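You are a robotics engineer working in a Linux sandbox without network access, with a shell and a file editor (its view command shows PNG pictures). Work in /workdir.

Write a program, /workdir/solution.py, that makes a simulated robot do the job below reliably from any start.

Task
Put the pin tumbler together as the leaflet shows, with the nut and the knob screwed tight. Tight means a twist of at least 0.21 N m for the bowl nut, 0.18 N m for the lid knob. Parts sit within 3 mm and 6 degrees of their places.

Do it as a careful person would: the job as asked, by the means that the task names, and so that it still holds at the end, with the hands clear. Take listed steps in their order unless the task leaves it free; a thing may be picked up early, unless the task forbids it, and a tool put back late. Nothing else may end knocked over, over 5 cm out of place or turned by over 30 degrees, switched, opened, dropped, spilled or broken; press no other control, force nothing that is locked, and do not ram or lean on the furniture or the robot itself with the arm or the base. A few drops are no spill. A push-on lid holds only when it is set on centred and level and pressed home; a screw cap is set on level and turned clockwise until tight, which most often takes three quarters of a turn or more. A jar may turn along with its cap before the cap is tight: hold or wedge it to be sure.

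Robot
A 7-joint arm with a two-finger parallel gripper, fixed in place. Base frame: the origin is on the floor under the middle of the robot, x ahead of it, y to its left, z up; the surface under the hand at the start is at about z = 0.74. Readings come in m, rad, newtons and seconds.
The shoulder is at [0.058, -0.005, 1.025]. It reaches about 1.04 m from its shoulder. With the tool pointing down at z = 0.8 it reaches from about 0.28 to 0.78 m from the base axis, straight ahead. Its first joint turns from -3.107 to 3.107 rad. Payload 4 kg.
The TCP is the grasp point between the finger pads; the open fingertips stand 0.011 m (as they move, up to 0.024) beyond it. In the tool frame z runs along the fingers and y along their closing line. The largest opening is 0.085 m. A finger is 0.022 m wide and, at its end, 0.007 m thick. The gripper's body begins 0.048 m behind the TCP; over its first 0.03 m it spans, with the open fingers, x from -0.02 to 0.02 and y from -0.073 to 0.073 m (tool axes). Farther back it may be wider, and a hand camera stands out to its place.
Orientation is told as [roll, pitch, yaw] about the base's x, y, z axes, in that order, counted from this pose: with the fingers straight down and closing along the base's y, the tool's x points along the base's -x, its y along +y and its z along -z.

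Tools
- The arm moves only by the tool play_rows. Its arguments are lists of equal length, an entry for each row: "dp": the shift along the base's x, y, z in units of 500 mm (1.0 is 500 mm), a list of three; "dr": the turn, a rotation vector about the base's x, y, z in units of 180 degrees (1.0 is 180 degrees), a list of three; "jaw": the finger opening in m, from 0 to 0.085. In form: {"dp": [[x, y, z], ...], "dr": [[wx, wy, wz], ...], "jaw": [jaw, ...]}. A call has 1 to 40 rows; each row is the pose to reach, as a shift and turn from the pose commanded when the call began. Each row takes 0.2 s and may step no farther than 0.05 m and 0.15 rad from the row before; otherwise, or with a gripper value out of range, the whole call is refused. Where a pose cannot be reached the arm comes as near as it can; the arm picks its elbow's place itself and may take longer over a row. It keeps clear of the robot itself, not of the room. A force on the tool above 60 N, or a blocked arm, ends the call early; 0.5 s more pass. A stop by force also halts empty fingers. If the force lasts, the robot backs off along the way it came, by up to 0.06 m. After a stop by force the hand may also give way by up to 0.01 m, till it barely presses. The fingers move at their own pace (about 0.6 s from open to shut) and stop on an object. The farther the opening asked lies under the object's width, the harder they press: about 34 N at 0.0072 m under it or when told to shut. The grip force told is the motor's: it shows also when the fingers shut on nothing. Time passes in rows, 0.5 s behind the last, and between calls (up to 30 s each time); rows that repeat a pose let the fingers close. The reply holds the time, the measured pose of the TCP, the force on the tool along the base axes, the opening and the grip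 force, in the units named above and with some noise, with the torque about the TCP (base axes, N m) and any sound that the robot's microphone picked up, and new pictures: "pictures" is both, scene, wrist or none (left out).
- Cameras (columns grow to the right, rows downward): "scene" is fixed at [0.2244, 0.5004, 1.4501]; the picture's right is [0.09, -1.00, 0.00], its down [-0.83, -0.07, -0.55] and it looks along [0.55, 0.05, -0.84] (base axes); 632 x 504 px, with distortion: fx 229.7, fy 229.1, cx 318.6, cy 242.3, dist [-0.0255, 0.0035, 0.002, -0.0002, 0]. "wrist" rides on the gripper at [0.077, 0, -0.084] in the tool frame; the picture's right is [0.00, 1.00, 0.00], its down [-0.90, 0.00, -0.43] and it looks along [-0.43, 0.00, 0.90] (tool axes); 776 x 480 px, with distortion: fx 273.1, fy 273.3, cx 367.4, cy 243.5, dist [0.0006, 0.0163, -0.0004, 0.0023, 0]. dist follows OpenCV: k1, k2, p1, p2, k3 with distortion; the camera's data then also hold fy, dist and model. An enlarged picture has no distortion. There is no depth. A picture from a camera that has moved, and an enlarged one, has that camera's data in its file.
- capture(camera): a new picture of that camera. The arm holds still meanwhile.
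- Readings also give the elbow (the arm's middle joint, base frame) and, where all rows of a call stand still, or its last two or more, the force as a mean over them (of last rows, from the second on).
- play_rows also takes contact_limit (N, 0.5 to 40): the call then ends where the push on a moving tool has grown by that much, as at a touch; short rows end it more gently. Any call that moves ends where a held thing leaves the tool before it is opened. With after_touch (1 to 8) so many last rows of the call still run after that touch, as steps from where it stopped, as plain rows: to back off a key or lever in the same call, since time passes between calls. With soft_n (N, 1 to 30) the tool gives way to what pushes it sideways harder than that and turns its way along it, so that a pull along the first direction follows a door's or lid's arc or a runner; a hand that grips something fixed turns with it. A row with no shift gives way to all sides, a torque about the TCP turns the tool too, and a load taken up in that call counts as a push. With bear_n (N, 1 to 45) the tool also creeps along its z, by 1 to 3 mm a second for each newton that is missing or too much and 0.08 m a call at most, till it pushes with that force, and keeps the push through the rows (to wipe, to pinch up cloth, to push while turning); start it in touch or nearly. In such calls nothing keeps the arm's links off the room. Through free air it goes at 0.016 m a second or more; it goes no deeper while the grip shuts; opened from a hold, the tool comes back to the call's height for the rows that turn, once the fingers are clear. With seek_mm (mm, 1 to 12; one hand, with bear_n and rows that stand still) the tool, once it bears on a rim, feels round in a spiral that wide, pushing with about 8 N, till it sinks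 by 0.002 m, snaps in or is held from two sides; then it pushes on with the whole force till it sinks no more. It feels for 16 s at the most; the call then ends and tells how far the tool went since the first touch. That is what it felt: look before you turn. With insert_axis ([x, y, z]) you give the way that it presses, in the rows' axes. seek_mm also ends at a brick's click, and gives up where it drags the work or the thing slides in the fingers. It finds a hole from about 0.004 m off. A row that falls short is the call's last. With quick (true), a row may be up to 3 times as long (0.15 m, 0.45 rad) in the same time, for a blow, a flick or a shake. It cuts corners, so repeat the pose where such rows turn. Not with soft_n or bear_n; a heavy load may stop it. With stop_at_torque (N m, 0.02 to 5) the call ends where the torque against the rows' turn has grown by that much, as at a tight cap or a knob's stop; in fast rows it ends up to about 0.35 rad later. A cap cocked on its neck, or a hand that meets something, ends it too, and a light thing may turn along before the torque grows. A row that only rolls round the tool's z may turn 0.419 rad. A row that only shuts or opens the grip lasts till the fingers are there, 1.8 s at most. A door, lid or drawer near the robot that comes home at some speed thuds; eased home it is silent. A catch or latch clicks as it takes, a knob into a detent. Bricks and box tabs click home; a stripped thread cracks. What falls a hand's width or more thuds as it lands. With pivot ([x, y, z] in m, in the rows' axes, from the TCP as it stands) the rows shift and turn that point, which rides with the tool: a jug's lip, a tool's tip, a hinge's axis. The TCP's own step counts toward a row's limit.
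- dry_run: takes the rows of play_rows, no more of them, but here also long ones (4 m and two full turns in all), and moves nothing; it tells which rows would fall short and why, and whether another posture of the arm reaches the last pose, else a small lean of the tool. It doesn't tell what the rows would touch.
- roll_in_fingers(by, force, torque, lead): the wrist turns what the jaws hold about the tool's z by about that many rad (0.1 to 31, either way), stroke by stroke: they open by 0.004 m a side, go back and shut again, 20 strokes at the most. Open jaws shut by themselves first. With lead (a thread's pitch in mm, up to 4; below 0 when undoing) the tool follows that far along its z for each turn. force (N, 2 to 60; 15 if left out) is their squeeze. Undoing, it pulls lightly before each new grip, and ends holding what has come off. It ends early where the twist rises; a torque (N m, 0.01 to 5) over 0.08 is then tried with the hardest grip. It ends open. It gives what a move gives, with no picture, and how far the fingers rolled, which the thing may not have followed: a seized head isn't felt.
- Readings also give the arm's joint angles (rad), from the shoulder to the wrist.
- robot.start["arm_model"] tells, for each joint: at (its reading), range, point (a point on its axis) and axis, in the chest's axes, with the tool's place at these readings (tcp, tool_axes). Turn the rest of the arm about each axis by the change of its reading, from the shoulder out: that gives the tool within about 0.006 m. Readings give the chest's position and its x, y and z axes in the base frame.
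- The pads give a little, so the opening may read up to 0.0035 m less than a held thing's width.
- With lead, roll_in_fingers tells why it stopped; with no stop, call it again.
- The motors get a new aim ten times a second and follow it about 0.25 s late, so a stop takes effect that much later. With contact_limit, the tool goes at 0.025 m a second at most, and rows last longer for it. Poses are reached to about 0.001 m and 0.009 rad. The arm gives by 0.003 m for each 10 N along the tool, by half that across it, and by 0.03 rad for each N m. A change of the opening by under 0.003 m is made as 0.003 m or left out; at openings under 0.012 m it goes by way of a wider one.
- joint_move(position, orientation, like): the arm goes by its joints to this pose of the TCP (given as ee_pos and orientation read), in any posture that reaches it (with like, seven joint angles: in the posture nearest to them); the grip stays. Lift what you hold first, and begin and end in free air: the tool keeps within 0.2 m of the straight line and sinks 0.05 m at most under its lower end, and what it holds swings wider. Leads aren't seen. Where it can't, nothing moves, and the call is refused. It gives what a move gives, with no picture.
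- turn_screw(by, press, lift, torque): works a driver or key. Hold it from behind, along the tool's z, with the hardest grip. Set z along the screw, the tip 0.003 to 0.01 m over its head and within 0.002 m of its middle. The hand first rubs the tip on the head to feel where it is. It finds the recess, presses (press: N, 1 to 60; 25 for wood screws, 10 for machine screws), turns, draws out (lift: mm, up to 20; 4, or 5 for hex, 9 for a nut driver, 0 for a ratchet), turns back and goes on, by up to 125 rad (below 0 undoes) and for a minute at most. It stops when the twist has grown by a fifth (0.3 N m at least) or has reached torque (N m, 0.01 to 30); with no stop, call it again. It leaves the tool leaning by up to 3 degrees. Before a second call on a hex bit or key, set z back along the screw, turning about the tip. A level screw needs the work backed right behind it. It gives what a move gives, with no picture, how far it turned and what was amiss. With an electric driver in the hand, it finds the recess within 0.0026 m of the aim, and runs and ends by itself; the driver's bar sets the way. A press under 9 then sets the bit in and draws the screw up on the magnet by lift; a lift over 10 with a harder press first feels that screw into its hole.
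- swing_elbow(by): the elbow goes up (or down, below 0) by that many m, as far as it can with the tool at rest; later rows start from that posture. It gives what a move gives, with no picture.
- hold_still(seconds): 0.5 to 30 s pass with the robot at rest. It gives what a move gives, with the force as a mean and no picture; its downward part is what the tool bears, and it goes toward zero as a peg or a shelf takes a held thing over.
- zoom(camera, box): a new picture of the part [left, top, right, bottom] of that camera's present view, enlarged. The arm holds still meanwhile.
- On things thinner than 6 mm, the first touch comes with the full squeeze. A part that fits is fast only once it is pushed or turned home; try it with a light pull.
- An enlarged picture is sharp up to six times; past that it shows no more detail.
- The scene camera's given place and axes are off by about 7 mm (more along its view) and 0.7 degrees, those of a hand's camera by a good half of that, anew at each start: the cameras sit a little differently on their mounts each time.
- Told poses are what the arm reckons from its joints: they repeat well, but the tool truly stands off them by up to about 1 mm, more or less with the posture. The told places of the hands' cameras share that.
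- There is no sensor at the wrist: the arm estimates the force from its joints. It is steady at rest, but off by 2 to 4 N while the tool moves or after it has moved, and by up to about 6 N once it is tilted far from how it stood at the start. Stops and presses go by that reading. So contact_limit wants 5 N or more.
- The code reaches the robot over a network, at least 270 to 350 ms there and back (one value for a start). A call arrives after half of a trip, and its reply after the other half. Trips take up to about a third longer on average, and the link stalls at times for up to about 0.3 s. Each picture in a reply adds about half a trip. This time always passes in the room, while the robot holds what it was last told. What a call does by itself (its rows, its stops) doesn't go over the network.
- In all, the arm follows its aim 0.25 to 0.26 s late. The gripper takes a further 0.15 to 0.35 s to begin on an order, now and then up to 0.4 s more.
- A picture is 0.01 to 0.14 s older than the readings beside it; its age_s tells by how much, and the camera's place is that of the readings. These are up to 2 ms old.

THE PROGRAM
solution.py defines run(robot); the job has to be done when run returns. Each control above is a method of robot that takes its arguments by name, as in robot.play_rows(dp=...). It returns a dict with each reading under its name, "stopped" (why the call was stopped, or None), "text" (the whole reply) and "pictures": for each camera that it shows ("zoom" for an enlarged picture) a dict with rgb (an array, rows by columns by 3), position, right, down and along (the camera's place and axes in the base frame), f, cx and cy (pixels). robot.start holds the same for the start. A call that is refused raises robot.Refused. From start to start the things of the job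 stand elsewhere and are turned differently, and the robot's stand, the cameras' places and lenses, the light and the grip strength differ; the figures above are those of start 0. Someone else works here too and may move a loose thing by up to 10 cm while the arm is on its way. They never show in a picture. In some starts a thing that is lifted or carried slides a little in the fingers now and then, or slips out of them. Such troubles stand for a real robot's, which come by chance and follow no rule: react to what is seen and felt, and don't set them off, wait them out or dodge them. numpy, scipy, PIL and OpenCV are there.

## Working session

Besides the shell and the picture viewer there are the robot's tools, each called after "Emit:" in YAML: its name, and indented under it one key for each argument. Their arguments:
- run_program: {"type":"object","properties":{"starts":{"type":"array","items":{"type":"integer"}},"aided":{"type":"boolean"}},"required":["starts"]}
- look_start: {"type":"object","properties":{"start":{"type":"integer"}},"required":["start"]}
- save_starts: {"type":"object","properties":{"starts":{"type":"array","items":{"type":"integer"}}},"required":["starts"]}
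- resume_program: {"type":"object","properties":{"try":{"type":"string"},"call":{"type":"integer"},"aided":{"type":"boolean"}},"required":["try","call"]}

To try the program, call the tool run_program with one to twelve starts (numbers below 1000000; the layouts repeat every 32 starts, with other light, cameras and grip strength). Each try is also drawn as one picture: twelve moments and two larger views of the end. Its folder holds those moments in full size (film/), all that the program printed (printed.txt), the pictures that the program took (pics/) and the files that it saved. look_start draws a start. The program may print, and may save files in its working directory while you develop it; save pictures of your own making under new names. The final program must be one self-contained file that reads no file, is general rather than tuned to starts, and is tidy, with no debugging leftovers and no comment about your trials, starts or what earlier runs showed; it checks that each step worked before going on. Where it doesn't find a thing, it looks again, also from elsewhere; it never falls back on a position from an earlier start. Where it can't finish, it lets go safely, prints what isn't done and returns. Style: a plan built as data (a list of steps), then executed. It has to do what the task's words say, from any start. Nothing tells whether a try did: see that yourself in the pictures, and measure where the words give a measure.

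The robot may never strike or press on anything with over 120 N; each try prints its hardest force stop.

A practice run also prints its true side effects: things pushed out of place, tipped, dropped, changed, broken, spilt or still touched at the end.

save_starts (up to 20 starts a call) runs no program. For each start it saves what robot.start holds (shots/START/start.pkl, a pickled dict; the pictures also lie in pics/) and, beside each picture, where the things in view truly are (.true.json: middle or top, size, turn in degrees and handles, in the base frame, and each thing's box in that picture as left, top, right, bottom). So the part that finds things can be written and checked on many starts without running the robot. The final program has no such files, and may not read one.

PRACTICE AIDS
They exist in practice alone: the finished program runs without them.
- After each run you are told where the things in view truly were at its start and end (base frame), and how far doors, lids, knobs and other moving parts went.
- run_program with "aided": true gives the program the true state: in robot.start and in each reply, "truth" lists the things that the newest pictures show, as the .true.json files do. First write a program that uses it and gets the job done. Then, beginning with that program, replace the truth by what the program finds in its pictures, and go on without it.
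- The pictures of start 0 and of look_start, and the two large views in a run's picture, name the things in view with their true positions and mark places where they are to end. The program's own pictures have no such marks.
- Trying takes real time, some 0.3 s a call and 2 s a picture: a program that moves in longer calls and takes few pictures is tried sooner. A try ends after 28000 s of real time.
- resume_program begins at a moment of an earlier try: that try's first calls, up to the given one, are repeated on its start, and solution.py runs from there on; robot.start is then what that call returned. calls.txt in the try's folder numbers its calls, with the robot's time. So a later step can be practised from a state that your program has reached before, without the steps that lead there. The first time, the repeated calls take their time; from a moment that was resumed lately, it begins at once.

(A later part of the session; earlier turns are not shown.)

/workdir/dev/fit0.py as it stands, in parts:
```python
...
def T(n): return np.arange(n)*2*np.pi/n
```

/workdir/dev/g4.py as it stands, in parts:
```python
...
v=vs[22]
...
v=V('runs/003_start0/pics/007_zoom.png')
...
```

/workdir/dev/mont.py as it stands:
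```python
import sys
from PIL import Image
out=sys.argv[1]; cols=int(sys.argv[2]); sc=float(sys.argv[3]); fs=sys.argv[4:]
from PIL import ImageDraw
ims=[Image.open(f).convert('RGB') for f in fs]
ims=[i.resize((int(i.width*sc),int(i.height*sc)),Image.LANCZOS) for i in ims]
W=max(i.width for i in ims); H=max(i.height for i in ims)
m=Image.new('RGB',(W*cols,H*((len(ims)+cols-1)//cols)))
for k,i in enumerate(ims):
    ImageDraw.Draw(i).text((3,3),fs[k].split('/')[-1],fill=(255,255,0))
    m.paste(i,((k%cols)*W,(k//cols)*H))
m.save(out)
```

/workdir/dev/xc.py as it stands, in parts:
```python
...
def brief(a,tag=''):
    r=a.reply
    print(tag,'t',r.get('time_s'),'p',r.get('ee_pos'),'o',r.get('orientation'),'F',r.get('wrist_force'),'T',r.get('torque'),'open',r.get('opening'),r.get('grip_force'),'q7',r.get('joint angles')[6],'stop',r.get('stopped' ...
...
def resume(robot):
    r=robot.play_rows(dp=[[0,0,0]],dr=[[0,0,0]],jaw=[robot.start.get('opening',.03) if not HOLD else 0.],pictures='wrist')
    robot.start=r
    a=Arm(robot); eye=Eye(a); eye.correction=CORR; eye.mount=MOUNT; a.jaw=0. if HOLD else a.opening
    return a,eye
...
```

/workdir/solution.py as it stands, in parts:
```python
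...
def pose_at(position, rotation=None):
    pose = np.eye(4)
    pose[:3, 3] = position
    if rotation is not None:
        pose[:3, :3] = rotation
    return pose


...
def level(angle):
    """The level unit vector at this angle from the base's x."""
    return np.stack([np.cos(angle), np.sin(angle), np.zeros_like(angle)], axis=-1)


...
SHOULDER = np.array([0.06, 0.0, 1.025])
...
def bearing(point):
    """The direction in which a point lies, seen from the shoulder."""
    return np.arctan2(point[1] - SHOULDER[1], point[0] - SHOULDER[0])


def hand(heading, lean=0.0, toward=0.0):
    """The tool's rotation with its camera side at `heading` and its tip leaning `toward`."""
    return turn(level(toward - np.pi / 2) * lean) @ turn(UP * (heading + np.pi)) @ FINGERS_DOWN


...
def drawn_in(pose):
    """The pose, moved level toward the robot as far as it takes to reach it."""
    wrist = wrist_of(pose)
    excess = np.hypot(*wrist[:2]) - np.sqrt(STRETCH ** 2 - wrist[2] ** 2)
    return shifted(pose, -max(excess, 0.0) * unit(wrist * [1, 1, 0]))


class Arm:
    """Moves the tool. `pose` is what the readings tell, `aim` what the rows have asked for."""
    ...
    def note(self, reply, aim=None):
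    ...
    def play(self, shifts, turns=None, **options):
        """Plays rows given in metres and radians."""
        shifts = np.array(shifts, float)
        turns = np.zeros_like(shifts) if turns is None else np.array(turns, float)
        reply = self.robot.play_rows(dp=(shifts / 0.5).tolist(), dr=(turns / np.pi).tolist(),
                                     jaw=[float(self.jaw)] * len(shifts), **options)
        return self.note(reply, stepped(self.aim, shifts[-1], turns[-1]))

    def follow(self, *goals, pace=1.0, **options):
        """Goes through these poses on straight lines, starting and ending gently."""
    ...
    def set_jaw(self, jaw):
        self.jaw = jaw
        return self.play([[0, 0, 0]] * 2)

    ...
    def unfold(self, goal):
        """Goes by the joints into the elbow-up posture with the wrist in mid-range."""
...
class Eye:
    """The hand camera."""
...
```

```bash
cd /workdir; cat runs/008_start0/printed.txt | cut -c1-250 | head -32; tail -22 runs/008_start0/calls.txt; python dev/mont.py pics/a.png 3 0.7 $(ls runs/008_start0/pics/*.png | head -12)
```

```text
lid [704.7  234.2  740.01] rot [0. 0. 0.] 0.91
at grasp t 483.9 p [0.7039, 0.2343, 0.7736] o [-0.002, -0.002, -2.791] F [1.4, 1.3, 0.0] T [-0.12, 0.25, -0.01] open 0.0509 0.0 q7 -0.009 stop None
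closed t 485.6 p [0.7049, 0.2343, 0.7738] o [-0.002, -0.002, -2.791] F [1.5, 1.7, 0.4] T [-0.31, 0.27, 0.01] open 0.0333 33.7 q7 -0.009 stop None
lifted t 487.0 p [0.7051, 0.2339, 0.8037] o [-0.002, -0.003, -2.791] F [0.2, 0.9, -1.8] T [-0.21, 0.04, -0.1] open 0.0333 33.8 q7 -0.007 stop None
inhand lid [ 0.54  0.14 -0.05] rot [ 0.16 -0.03  0.  ] 0.89
over t 491.9 p [0.5439, 0.3746, 0.9895] o [0.007, 0.002, -2.482] F [0.6, -0.4, -1.1] T [0.17, -0.14, 0.15] open 0.0333 33.7 q7 0.01 stop None
inhand lid [-0.01 -0.01  0.02] rot [-0.04  0.02 -0.  ] 0.93
lid at [544.55 373.23 955.39] rot [-0.28 -0.35 17.59] None
down t 500.9 p [0.544, 0.3736, 0.9439] o [0.003, 0.004, -2.482] F [1.1, 0.5, 0.1] T [-0.05, 0.1, -0.02] open 0.0333 34.1 q7 0.012 stop stopped in row 13: the force on the tool changed by as much as was asked; the commanded pose now lies on the row's 
lid at [544.58 373.72 910.09] rot [ 0.03 -0.44 17.7 ] None
inhand lid [-0.09  0.01 -0.06] rot [0.15 0.37 0.  ] 0.95
lid at [544.49 373.71 910.03] rot [ 0.12 -0.05 17.71] None
lid [544.45 373.67 910.11] rot [ 0.    0.   17.64] 0.92
[{'name': 'tumbler lid', 'centre': [0.544, 0.374, 0.921], 'size': [0.174, 0.174, 0.022], 'yaw': -29.0, 'tilt': 0, 'foot_top_z': [0.91, 0.932]}, {'name': 'lid knob', 'centre': [0.757, 0.022, 0.75], 'size': [0.036, 0.036, 0.02], 'yaw': 5.0, 'tilt': 0, 
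knob [756.28  20.44 740.02] rot [0.   0.   4.28] 0.83
at grasp t 513.5 p [0.7562, 0.0203, 0.7689] o [-0.003, -0.006, -3.07] F [0.2, -0.1, 0.5] T [0.24, 0.09, 0.04] open 0.055 0.0 q7 0.087 stop None
closed t 515.7 p [0.7562, 0.0202, 0.7688] o [-0.002, -0.006, -3.07] F [0.6, -0.1, 0.1] T [0.26, 0.12, 0.06] open 0.0365 33.8 q7 0.086 stop None
inhand knob [-0.72 -0.65 -0.46] rot [-1.07  1.11 -0.03] 0.87
over t 522.0 p [0.5444, 0.3747, 0.9843] o [-0.023, 0.016, -2.485] F [0.6, 0.3, 1.8] T [0.04, -0.04, -0.17] open 0.0365 34.1 q7 0.019 stop None
inhand knob [-0.05 -0.03 -0.06] rot [-0.08  0.06  0.02] 0.89
knob at [544.67 374.22 954.99] rot [ 0.07 -0.08 37.8 ] None
down t 529.4 p [0.5444, 0.3737, 0.9644] o [-0.023, 0.016, -2.485] F [-0.3, 1.0, 0.6] T [0.0, -0.27, 0.01] open 0.0365 33.3 q7 0.021 stop stopped in row 12: the force on the tool changed by as much as was asked; the commanded pose now lies on the row'
knob at [544.27 373.82 935.09] rot [ 0.07 -0.08 37.8 ] None
inhand knob [-0.08  0.02  0.12] rot [0.1  1.06 0.13] 0.92
knob at [544.2  373.79 935.21] rot [-0.18  0.98 37.93] None
[3.491, -3.316]
turned 2.92 t 534.2 p [0.5452, 0.374, 0.9638] o [0.018, -0.024, 0.878] F [0.9, -0.2, -1.1] T [0.07, -0.08, 0.01] open 0.0358 33.2 q7 -2.466 stop None
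open t 535.8 p [0.5452, 0.374, 0.9638] o [0.018, -0.022, 0.878] F [0.6, 0.5, -0.6] T [0.12, 0.11, -0.02] open 0.0499 0.1 q7 -2.468 stop None
[{'name': 'lid knob', 'centre': [0.544, 0.374, 0.945], 'size': [0.036, 0.036, 0.02], 'yaw': -129.0, 'tilt': 0, 'foot_top_z': [0.935, 0.955]}]
back t 541.7 p [0.5451, 0.374, 0.964] o [0.033, 0.007, -0.167] F [-0.1, 1.0, -0.3] T [-0.11, -0.05, 0.03] open 0.0499 0.1 q7 1.881 stop None
shut t 543.9 p [0.545, 0.3736, 0.9639] o [0.03, 0.007, -0.173] F [0.2, 0.8, -0.2] T [-0.09, 0.04, -0.05] open 0.0365 33.6 q7 1.878 stop None
[5.411, -1.222]
226 522.0 s play_rows
227 522.4 s zoom
228 523.7 s play_rows
229 524.8 s play_rows
230 525.9 s play_rows
231 529.4 s play_rows
232 529.7 s zoom
233 534.2 s play_rows
234 535.8 s play_rows
235 536.2 s capture
236 541.7 s play_rows
237 543.9 s play_rows
238 549.5 s play_rows
239 551.9 s play_rows
240 552.3 s capture
241 556.9 s play_rows
242 559.2 s play_rows
243 564.4 s play_rows
244 566.8 s play_rows
245 567.1 s capture
246 571.7 s play_rows
247 573.3 s play_rows
```

View /workdir/pics/a.png

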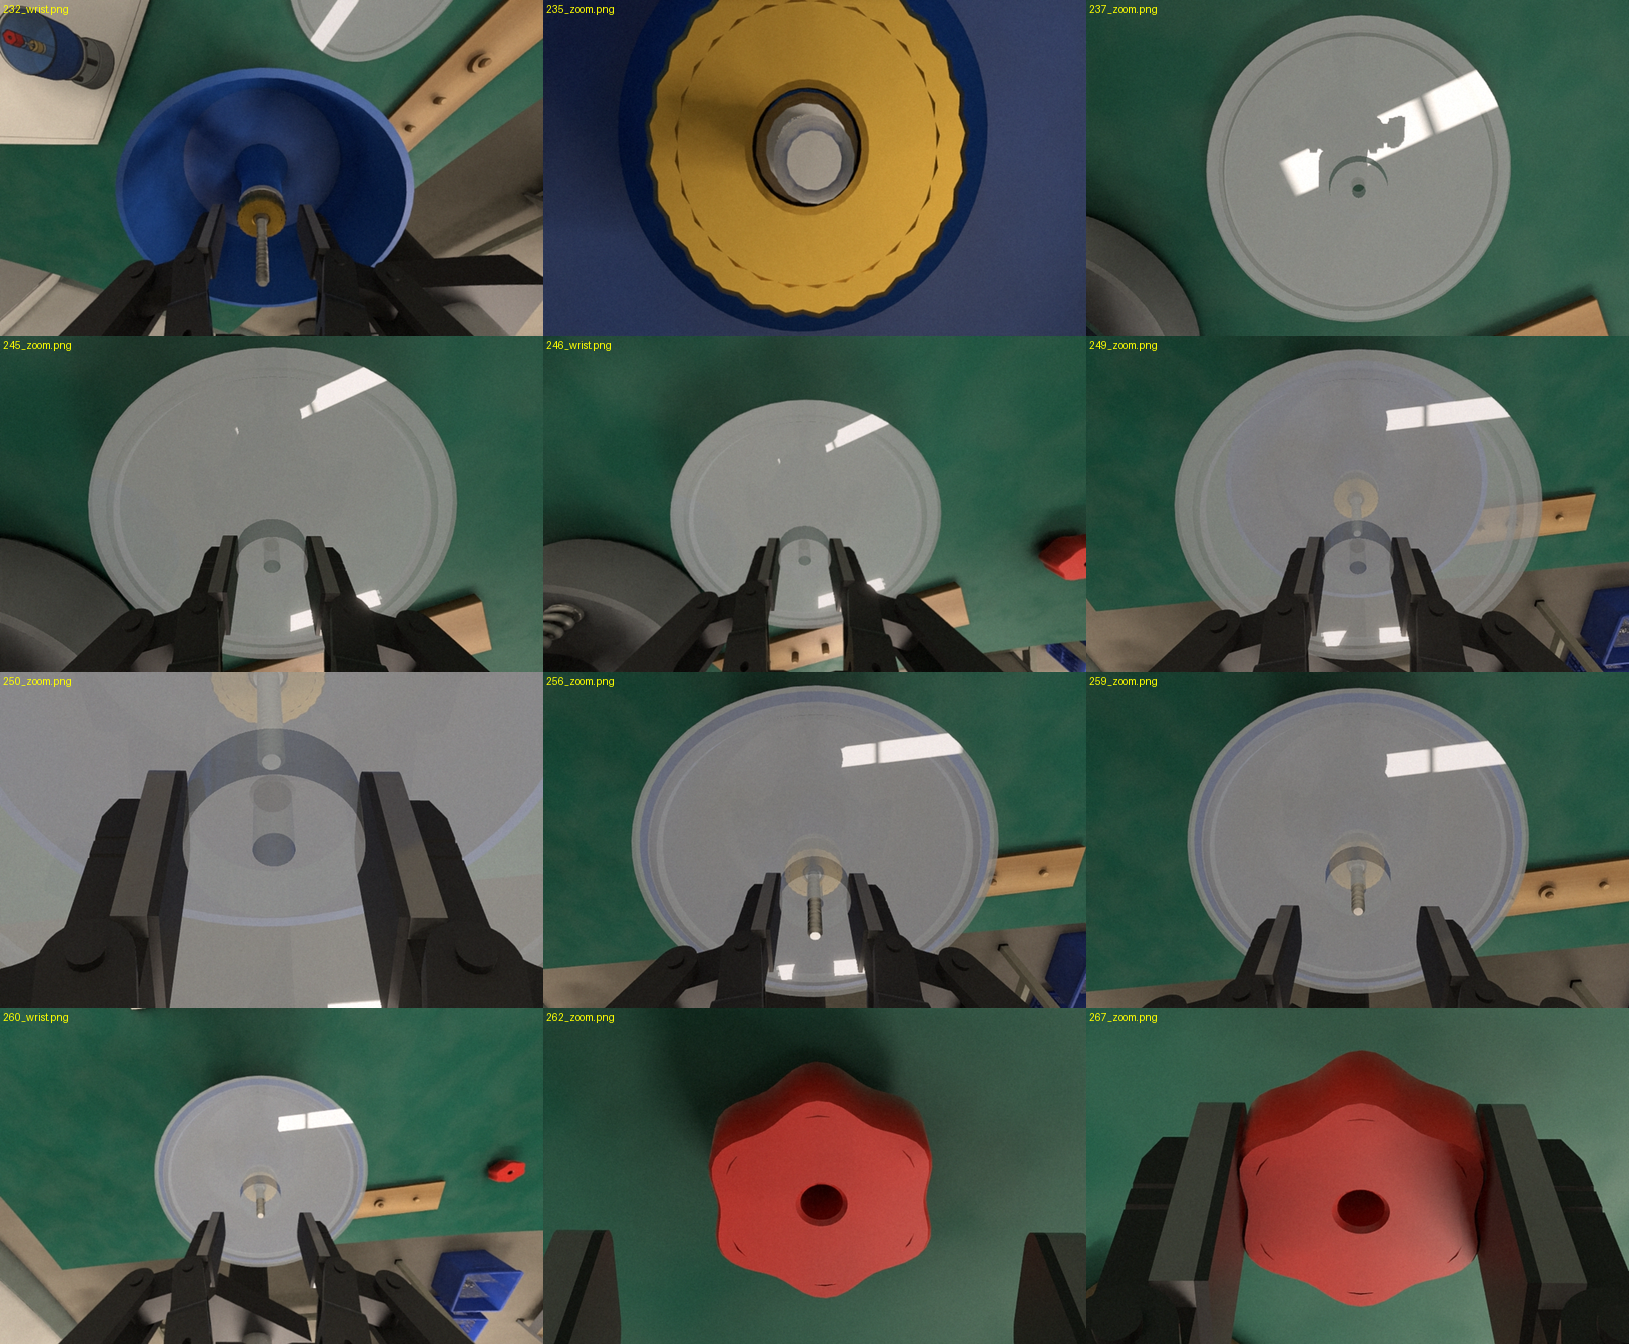

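```bash
cd /workdir; cat > dev/x5.py <<'EOF'
def yaws(robot):
    return [(t['name'],t['yaw'],t['foot_top_z'][0]) for t in robot.capture(camera='wrist')['truth'] if t['name'] in('bowl nut','motor deck','tumbler bowl','lid knob','tumbler lid')]
def run(robot):
    a,eye=resume(robot)
    print(yaws(robot))
    a.set_jaw(0.)
    def roll(by,sink=0.,**o):
        n=int(np.ceil(abs(by)/.41)); f=np.arange(1,n+1)/n; z=a.aim[:3,2]
        return a.play(np.outer(f,z*sink),np.outer(f,z*by),**o)
    for k in range(4):
        r=robot.hold_still(seconds=2); print(r['torque'],r['wrist_force'],r.get('mean force'))
    print(r['text'])
    for s in range(10):
        roll(.02)
        ts=[robot.hold_still(seconds=.5)['torque'][2] for k in range(5)]
        print(s,a.reply['orientation'],a.reply['torque'],ts,np.mean(ts).round(2),yaws(robot) if s%3==2 else '', a.reply['text'].split('\n')[-1])
    a.set_jaw(.048); print(yaws(robot))
    for tq in (.3,.45,.6,.9,1.5):
        r=a.note(robot.roll_in_fingers(by=3,force=20,torque=tq,lead=1.5)); print(tq,r['time_s'],r['text'].split('chest axes')[1].split('\n')[1:]); print(yaws(robot))
EOF
cat src/[1-4]*.py dev/xc.py dev/x5.py > solution.py
```

```text
(no output)
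```

Emit:
resume_program:
  try: "007_start0"
  call: 190
  aided: true

```text
start 0: the program ran to its end; ended at 674 s after 82 calls; force stops 0; side effects: none; picture: runs/009_start0/film.png
truly, at the start (base frame, m): coil spring middle [0.471, 0.234, 0.767], turned -43.0 degrees; coil spring middle [0.5, 0.207, 0.767], turned -43.0 degrees; coil spring middle [0.529, 0.179, 0.767], turned -43.0 degrees; coil spring middle [0.559, 0.152, 0.767], turned -43.0 degrees; motor deck middle [0.26, 0.455, 0.815], turned -10.0 degrees; tumbler bowl middle [0.424, 0.661, 0.782], turned -6.0 degrees; thick washer middle [0.592, 0.122, 0.756], turned -43.0 degrees; tumbler lid middle [0.705, 0.235, 0.751], turned -47.0 degrees; bowl nut middle [0.64, 0.077, 0.753], turned -43.0 degrees; lid knob middle [0.757, 0.022, 0.75], turned 5.0 degrees; spring board middle [0.562, 0.149, 0.749], turned -43.0 degrees; tumbler base middle [0.544, 0.375, 0.771], turned -45.0 degrees
truly, at the end (base frame, m): motor deck middle [0.544, 0.375, 0.875], turned -44.0 degrees; tumbler bowl middle [0.544, 0.375, 0.874], turned -29.0 degrees; thick washer middle [0.545, 0.375, 0.896], turned -46.0 degrees; tumbler lid middle [0.705, 0.235, 0.751], turned -47.0 degrees; bowl nut middle [0.544, 0.375, 0.904], turned -61.0 degrees; lid knob middle [0.757, 0.022, 0.75], turned 5.0 degrees; tumbler base middle [0.544, 0.375, 0.771], turned -45.0 degrees; spring board middle [0.562, 0.149, 0.749], turned -43.0 degrees; leaflet middle [0.792, 0.521, 0.873], turned -46.0 degrees
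 0.0], [0.0, 0.0, 1.0]]
4 [-0.003, -0.024, 2.876] [0.13, 0.01, 0.24] [0.11, 0.05, 0.01, -0.03, -0.04] 0.02  chest axes: [[1.0, 0.0, 0.0], [0.0, 1.0, 0.0], [0.0, 0.0, 1.0]]
5 [-0.004, -0.024, 2.861] [0.12, 0.01, 0.26] [0.13, 0.08, 0.03, 0.0, -0.03] 0.04 [('motor deck', -46.0, 0.8), ('tumbler bowl', -32.0, 0.832), ('tumbler lid', -47.0, 0.74), ('bowl nut', -58.0, 0.899), ('lid knob', 5.0, 0.74)] chest axes: [[1.0, 0.0, 0.0], [0.0, 1.0, 0.0], [0.0, 0.0, 1.0]]
6 [-0.003, -0.024, 2.838] [0.17, 0.07, 0.29] [0.19, 0.12, 0.08, 0.06, 0.03] 0.1  chest axes: [[1.0, 0.0, 0.0], [0.0, 1.0, 0.0], [0.0, 0.0, 1.0]]
7 [-0.004, -0.025, 2.818] [0.22, 0.07, 0.32] [0.21, 0.16, 0.11, 0.07, 0.06] 0.12  chest axes: [[1.0, 0.0, 0.0], [0.0, 1.0, 0.0], [0.0, 0.0, 1.0]]
8 [-0.005, -0.024, 2.796] [0.1, -0.03, 0.34] [0.22, 0.17, 0.14, 0.1, 0.08] 0.14 [('motor deck', -46.0, 0.8), ('tumbler bowl', -32.0, 0.832), ('tumbler lid', -47.0, 0.74), ('bowl nut', -61.0, 0.899), ('lid knob', 5.0, 0.74)] chest axes: [[1.0, 0.0, 0.0], [0.0, 1.0, 0.0], [0.0, 0.0, 1.0]]
9 [-0.003, -0.024, 2.773] [0.21, -0.02, 0.31] [0.21, 0.15, 0.12, 0.09, 0.04] 0.12  chest axes: [[1.0, 0.0, 0.0], [0.0, 1.0, 0.0], [0.0, 0.0, 1.0]]
[('motor deck', -46.0, 0.8), ('tumbler bowl', -32.0, 0.832), ('tumbler lid', -47.0, 0.74), ('bowl nut', -62.0, 0.899), ('lid knob', 5.0, 0.74)]
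0.3 575.1 ['fingers rolled: 0.122', 'strokes: 2', 'stopped: the twist at the wrist rose to the torque asked for']
[('motor deck', -44.0, 0.8), ('tumbler bowl', -29.0, 0.832), ('tumbler lid', -47.0, 0.74), ('bowl nut', -59.0, 0.899), ('lid knob', 5.0, 0.74)]
0.45 590.1 ['fingers rolled: 0.838', 'strokes: 2', 'stopped: the twist at the wrist rose to the torque asked for']
[('motor deck', -46.0, 0.8), ('tumbler bowl', -32.0, 0.832), ('tumbler lid', -47.0, 0.74), ('bowl nut', -62.0, 0.899), ('lid knob', 5.0, 0.74)]
0.6 610.9 ['fingers rolled: 3.002', 'strokes: 2']
[('motor deck', -46.0, 0.8), ('tumbler bowl', -32.0, 0.832), ('tumbler lid', -47.0, 0.74), ('bowl nut', -62.0, 0.899), ('lid knob', 5.0, 0.74)]
0.9 639.3 ['fingers rolled: 3.002', 'strokes: 3']
[('motor deck', -46.0, 0.8), ('tumbler bowl', -32.0, 0.832), ('tumbler lid', -47.0, 0.74), ('bowl nut', -63.0, 0.899), ('lid knob', 5.0, 0.74)]
1.5 673.8 ['fingers rolled: 2.286', 'strokes: 4', 'stopped: it turns too hard, or the strokes slip, at about 0.55 N m']
[('motor deck', -44.0, 0.8), ('tumbler bowl', -29.0, 0.832), ('tumbler lid', -47.0, 0.74), ('bowl nut', -61.0, 0.899), ('lid knob', 5.0, 0.74)]
```

```bash
cd /workdir; cat runs/009_start0/printed.txt | cut -c1-330
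```

```text
[('motor deck', -46.0, 0.8), ('tumbler bowl', -31.0, 0.832), ('tumbler lid', -47.0, 0.74), ('bowl nut', -53.0, 0.899), ('lid knob', 5.0, 0.74)]
[-0.09, 0.09, -0.12] [-0.4, 0.7, 0.8] [-0.36, 1.1, 0.77]
[-0.03, 0.02, -0.13] [-0.9, 0.8, 0.9] [-0.4, 1.1, 0.76]
[0.01, 0.01, -0.11] [0.0, 1.0, 0.3] [-0.32, 1.17, 0.76]
[-0.11, 0.08, -0.12] [0.0, 1.3, 0.5] [-0.27, 1.18, 0.76]
time_s: 481.4
ee_pos: [0.5451, 0.3745, 0.9262]
orientation: [-0.007, -0.024, 2.967]
wrist_force: [0.0, 1.3, 0.5]
mean force: [-0.27, 1.18, 0.76]
torque: [-0.11, 0.08, -0.12]
opening: 0.0307
grip_force: 34.1
joint angles: [0.656, 0.831, 0.03, 0.974, -0.045, 1.351, -0.801]
elbow: [0.309, 0.1851, 1.308]
chest position: [-0.0002, -0.0, 1.0248]
chest axes: [[1.0, 0.0, 0.0], [0.0, 1.0, 0.0], [0.0, 0.0, 1.0]]
0 [-0.005, -0.024, 2.953] [0.11, -0.01, 0.05] [0.02, -0.02, -0.03, -0.02, -0.04] -0.02  chest axes: [[1.0, 0.0, 0.0], [0.0, 1.0, 0.0], [0.0, 0.0, 1.0]]
1 [-0.005, -0.024, 2.936] [-0.16, 0.07, 0.1] [-0.02, -0.09, -0.13, -0.16, -0.17] -0.11  chest axes: [[1.0, 0.0, 0.0], [0.0, 1.0, 0.0], [0.0, 0.0, 1.0]]
2 [-0.005, -0.025, 2.915] [-0.14, 0.02, 0.19] [0.05, -0.01, -0.05, -0.09, -0.12] -0.04 [('motor deck', -46.0, 0.8), ('tumbler bowl', -32.0, 0.832), ('tumbler lid', -47.0, 0.74), ('bowl nut', -56.0, 0.899), ('lid knob', 5.0, 0.74)] chest axes: [[1.0, 0.0, 0.0], [0.0, 1.0, 0.0], [0.0, 0.0, 1.0]]
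3 [-0.005, -0.024, 2.897] [-0.08, 0.09, 0.15] [0.02, -0.04, -0.08, -0.12, -0.15] -0.07  chest axes: [[1.0, 0.0, 0.0], [0.0, 1.0, 0.0], [0.0, 0.0, 1.0]]
4 [-0.003, -0.024, 2.876] [0.13, 0.01, 0.24] [0.11, 0.05, 0.01, -0.03, -0.04] 0.02  chest axes: [[1.0, 0.0, 0.0], [0.0, 1.0, 0.0], [0.0, 0.0, 1.0]]
5 [-0.004, -0.024, 2.861] [0.12, 0.01, 0.26] [0.13, 0.08, 0.03, 0.0, -0.03] 0.04 [('motor deck', -46.0, 0.8), ('tumbler bowl', -32.0, 0.832), ('tumbler lid', -47.0, 0.74), ('bowl nut', -58.0, 0.899), ('lid knob', 5.0, 0.74)] chest axes: [[1.0, 0.0, 0.0], [0.0, 1.0, 0.0], [0.0, 0.0, 1.0]]
6 [-0.003, -0.024, 2.838] [0.17, 0.07, 0.29] [0.19, 0.12, 0.08, 0.06, 0.03] 0.1  chest axes: [[1.0, 0.0, 0.0], [0.0, 1.0, 0.0], [0.0, 0.0, 1.0]]
7 [-0.004, -0.025, 2.818] [0.22, 0.07, 0.32] [0.21, 0.16, 0.11, 0.07, 0.06] 0.12  chest axes: [[1.0, 0.0, 0.0], [0.0, 1.0, 0.0], [0.0, 0.0, 1.0]]
8 [-0.005, -0.024, 2.796] [0.1, -0.03, 0.34] [0.22, 0.17, 0.14, 0.1, 0.08] 0.14 [('motor deck', -46.0, 0.8), ('tumbler bowl', -32.0, 0.832), ('tumbler lid', -47.0, 0.74), ('bowl nut', -61.0, 0.899), ('lid knob', 5.0, 0.74)] chest axes: [[1.0, 0.0, 0.0], [0.0, 1.0, 0.0], [0.0, 0.0, 1.0]]
9 [-0.003, -0.024, 2.773] [0.21, -0.02, 0.31] [0.21, 0.15, 0.12, 0.09, 0.04] 0.12  chest axes: [[1.0, 0.0, 0.0], [0.0, 1.0, 0.0], [0.0, 0.0, 1.0]]
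[('motor deck', -46.0, 0.8), ('tumbler bowl', -32.0, 0.832), ('tumbler lid', -47.0, 0.74), ('bowl nut', -62.0, 0.899), ('lid knob', 5.0, 0.74)]
0.3 575.1 ['fingers rolled: 0.122', 'strokes: 2', 'stopped: the twist at the wrist rose to the torque asked for']
[('motor deck', -44.0, 0.8), ('tumbler bowl', -29.0, 0.832), ('tumbler lid', -47.0, 0.74), ('bowl nut', -59.0, 0.899), ('lid knob', 5.0, 0.74)]
0.45 590.1 ['fingers rolled: 0.838', 'strokes: 2', 'stopped: the twist at the wrist rose to the torque asked for']
[('motor deck', -46.0, 0.8), ('tumbler bowl', -32.0, 0.832), ('tumbler lid', -47.0, 0.74), ('bowl nut', -62.0, 0.899), ('lid knob', 5.0, 0.74)]
0.6 610.9 ['fingers rolled: 3.002', 'strokes: 2']
[('motor deck', -46.0, 0.8), ('tumbler bowl', -32.0, 0.832), ('tumbler lid', -47.0, 0.74), ('bowl nut', -62.0, 0.899), ('lid knob', 5.0, 0.74)]
0.9 639.3 ['fingers rolled: 3.002', 'strokes: 3']
[('motor deck', -46.0, 0.8), ('tumbler bowl', -32.0, 0.832), ('tumbler lid', -47.0, 0.74), ('bowl nut', -63.0, 0.899), ('lid knob', 5.0, 0.74)]
1.5 673.8 ['fingers rolled: 2.286', 'strokes: 4', 'stopped: it turns too hard, or the strokes slip, at about 0.55 N m']
[('motor deck', -44.0, 0.8), ('tumbler bowl', -29.0, 0.832), ('tumbler lid', -47.0, 0.74), ('bowl nut', -61.0, 0.899), ('lid knob', 5.0, 0.74)]
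```

```bash
cd /workdir; cat runs/008_start0/pics/237_zoom.json; echo; cat runs/008_start0/pics/246_wrist.json; echo; sed -n 1,25p dev/fit0.py; cat dev/g4.py | head -30
cat > dev/x6.py <<'EOF'
import json
def above(point):
    out=bearing(point); R=hand(out,.44,out)
    return drawn_in(pose_at(np.array([point[0],point[1],1.14])-R@[.077,0,-.084],R))
def run(robot):
    a=Arm(robot); eye=Eye(a); T={}; log=[]
    def snap(tag):
        r=robot.capture(camera='wrist')
        for t in r['truth']:
            if t['name']=='coil spring': T[t['name']+str(np.round(t['centre'][:2],2))]=t
            else: T[t['name']]=t
        log.append(dict(tag=tag,pic=r['pictures']['wrist'],pose=a.pose,truth=r['truth'])); brief(a,tag)
    for k,b in enumerate((8,38,68)):
        g=above(SHOULDER+.55*level(np.radians(b)))
        if k==0: a.unfold(g)
        a.follow(g); snap('survey')
    for n in ('tumbler bowl','motor deck','tumbler base','tumbler lid','lid knob','spring board'):
        if n in T:
            a.follow(above(T[n]['centre'])); snap(n)
    for l in log: l['pic']=dict(l['pic'])
    pickle.dump(log,open('survey.pkl','wb'))
    print({k:(v['centre'],v['yaw']) for k,v in T.items()})
EOF
cat src/[1-4]*.py dev/xc.py dev/x6.py > solution.py
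```

```text
{"position": [0.7665, 0.2659, 1.0843], "right": [0.3504, -0.9366, 0.0009], "down": [-0.8451, -0.3158, 0.4312], "along": [-0.4037, -0.1519, -0.9022], "f": 818.2, "cx": 361.2, "cy": 455.4, "age_s": 0.03}
{"position": [0.7774, 0.2603, 0.8883], "right": [0.3422, -0.9396, -0.0002], "down": [-0.8469, -0.3085, 0.4331], "along": [-0.407, -0.1481, -0.9014], "f": 273.1, "cx": 367.4, "cy": 243.5, "fy": 273.3, "dist": [0.0006, 0.0163, -0.0004, 0.0023, 0], "model": "radial", "age_s": 0.042}
import json,glob,numpy as np,cv2
from PIL import Image
from scipy.spatial.transform import Rotation as Rot
from scipy.optimize import least_squares
from scipy.ndimage import map_coordinates
np.set_printoptions(precision=4,suppress=True,linewidth=160)
class V:
    def __init__(s,f):
        s.name=f; c=json.load(open(f.replace('.png','.json'))); s.c=c
        s.rgb=np.array(Image.open(f).convert('RGB'))
        s.img=cv2.GaussianBlur(s.rgb.astype(np.float32),(0,0),0.8)
        s.p=np.array(c['position']); R=np.array([c['right'],c['down'],c['along']]).T
        u,_,vt=np.linalg.svd(R); s.R=u@vt; s.f=c['f']; s.cx=c['cx']; s.cy=c['cy']
    def pose(s,cal): return s.p+s.R@cal[:3], s.R@Rot.from_rotvec(cal[3:6]).as_matrix()
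    def proj(s,P,cal):
        p,R=s.pose(cal); X=(P-p)@R
        return X[...,:2]/X[...,2:]*s.f+[s.cx,s.cy]
    def ray(s,uv,cal):
        p,R=s.pose(cal); return p,R@np.array([(uv[0]-s.cx)/s.f,(uv[1]-s.cy)/s.f,1])
    def bp(s,uv,z,cal):
        p,d=s.ray(uv,cal); return p+d*(z-p[2])/d[2]
def circ(c,r,t): return np.array(c)+r*np.c_[np.cos(t),np.sin(t),0*t]
def snap(v,uv,nr,L):
    s=np.arange(-L,L+.01,.5)
    pts=uv[:,None]+nr[:,None]*s[None,:,None]
import sys; sys.path.insert(0,'dev')
from fit0 import *
fs=sorted(glob.glob('runs/004_start0/pics/*zoom.png')); vs=[V(f) for f in fs]
def proj(s,P,cal):
    p,R=s.pose(cal); X=(P-p)@R
    return X[...,:2]/X[...,2:]*s.f*(1+cal[6])*[1,1+cal[7]]+[s.cx,s.cy]
V.proj=proj
dv=vs[7:15]; bv=vs[:7]; wv=vs[15:19]
def m(x,v):
    if v in dv:
        c=x[8:11]; cs=[(c,x[12],T(90))]
        cs+=[(c+x[13]*np.array([np.cos(x[11]+k*np.pi/2),np.sin(x[11]+k*np.pi/2),0]),.0049,T(16)) for k in range(4)]
    elif v in bv:
        c=x[14:16]
        cs=[((*(c+x[13]*np.array([np.cos(x[17]+k*np.pi/2),np.sin(x[17]+k*np.pi/2)])),x[16]),.003,T(12)) for k in range(4)]
        cs+=[((*c,x[18]),x[19],T(60)),((*c,x[20]),x[21],T(60))]
    else:
        c=x[22:24]; cs=[((*c,x[24]),x[25],T(60)),((*c,x[24]),x[26],T(60)),((*c,x[27]),x[28],T(30)),((*c,x[27]),x[29],T(30))]
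    return x[:8],cs
xd=np.load('dev/x_deck.npy')
x0=list(xd[:6])+[0,0]+list(xd[6:12])+[.5446,.374,.803,0,.7873,.07956,.7917,.0764]+[.4247,.6604,.824,.0846,.081,.802,.015,.0073]
sig=[.005]*30
x=fit(dv+bv+wv,m,x0,sig,[3,3,2,2]); print(x[:8]*1000); print(x[8:14]*1000); print(x[14:22]*1000); print(x[22:]*1000)
cal=x[:8]; np.save('dev/cal0.npy',cal)
v=vs[22]
c=np.array([.75704,.0211,.760])
g=np.arange(-.022,.022,.00005); P=c+g[None,:,None]*np.array([1,0,0])+g[::-1][:,None,None]*np.array([0,1,0])
uv=v.proj(P,cal).astype(np.float32); im=cv2.remap(v.rgb,uv[...,0],uv[...,1],cv2.INTER_CUBIC)
for r in (15,16,17,18): cv2.circle(im,(440,440),r*20,(255,255,0))
Image.fromarray(im).save('pics/a.png')
```

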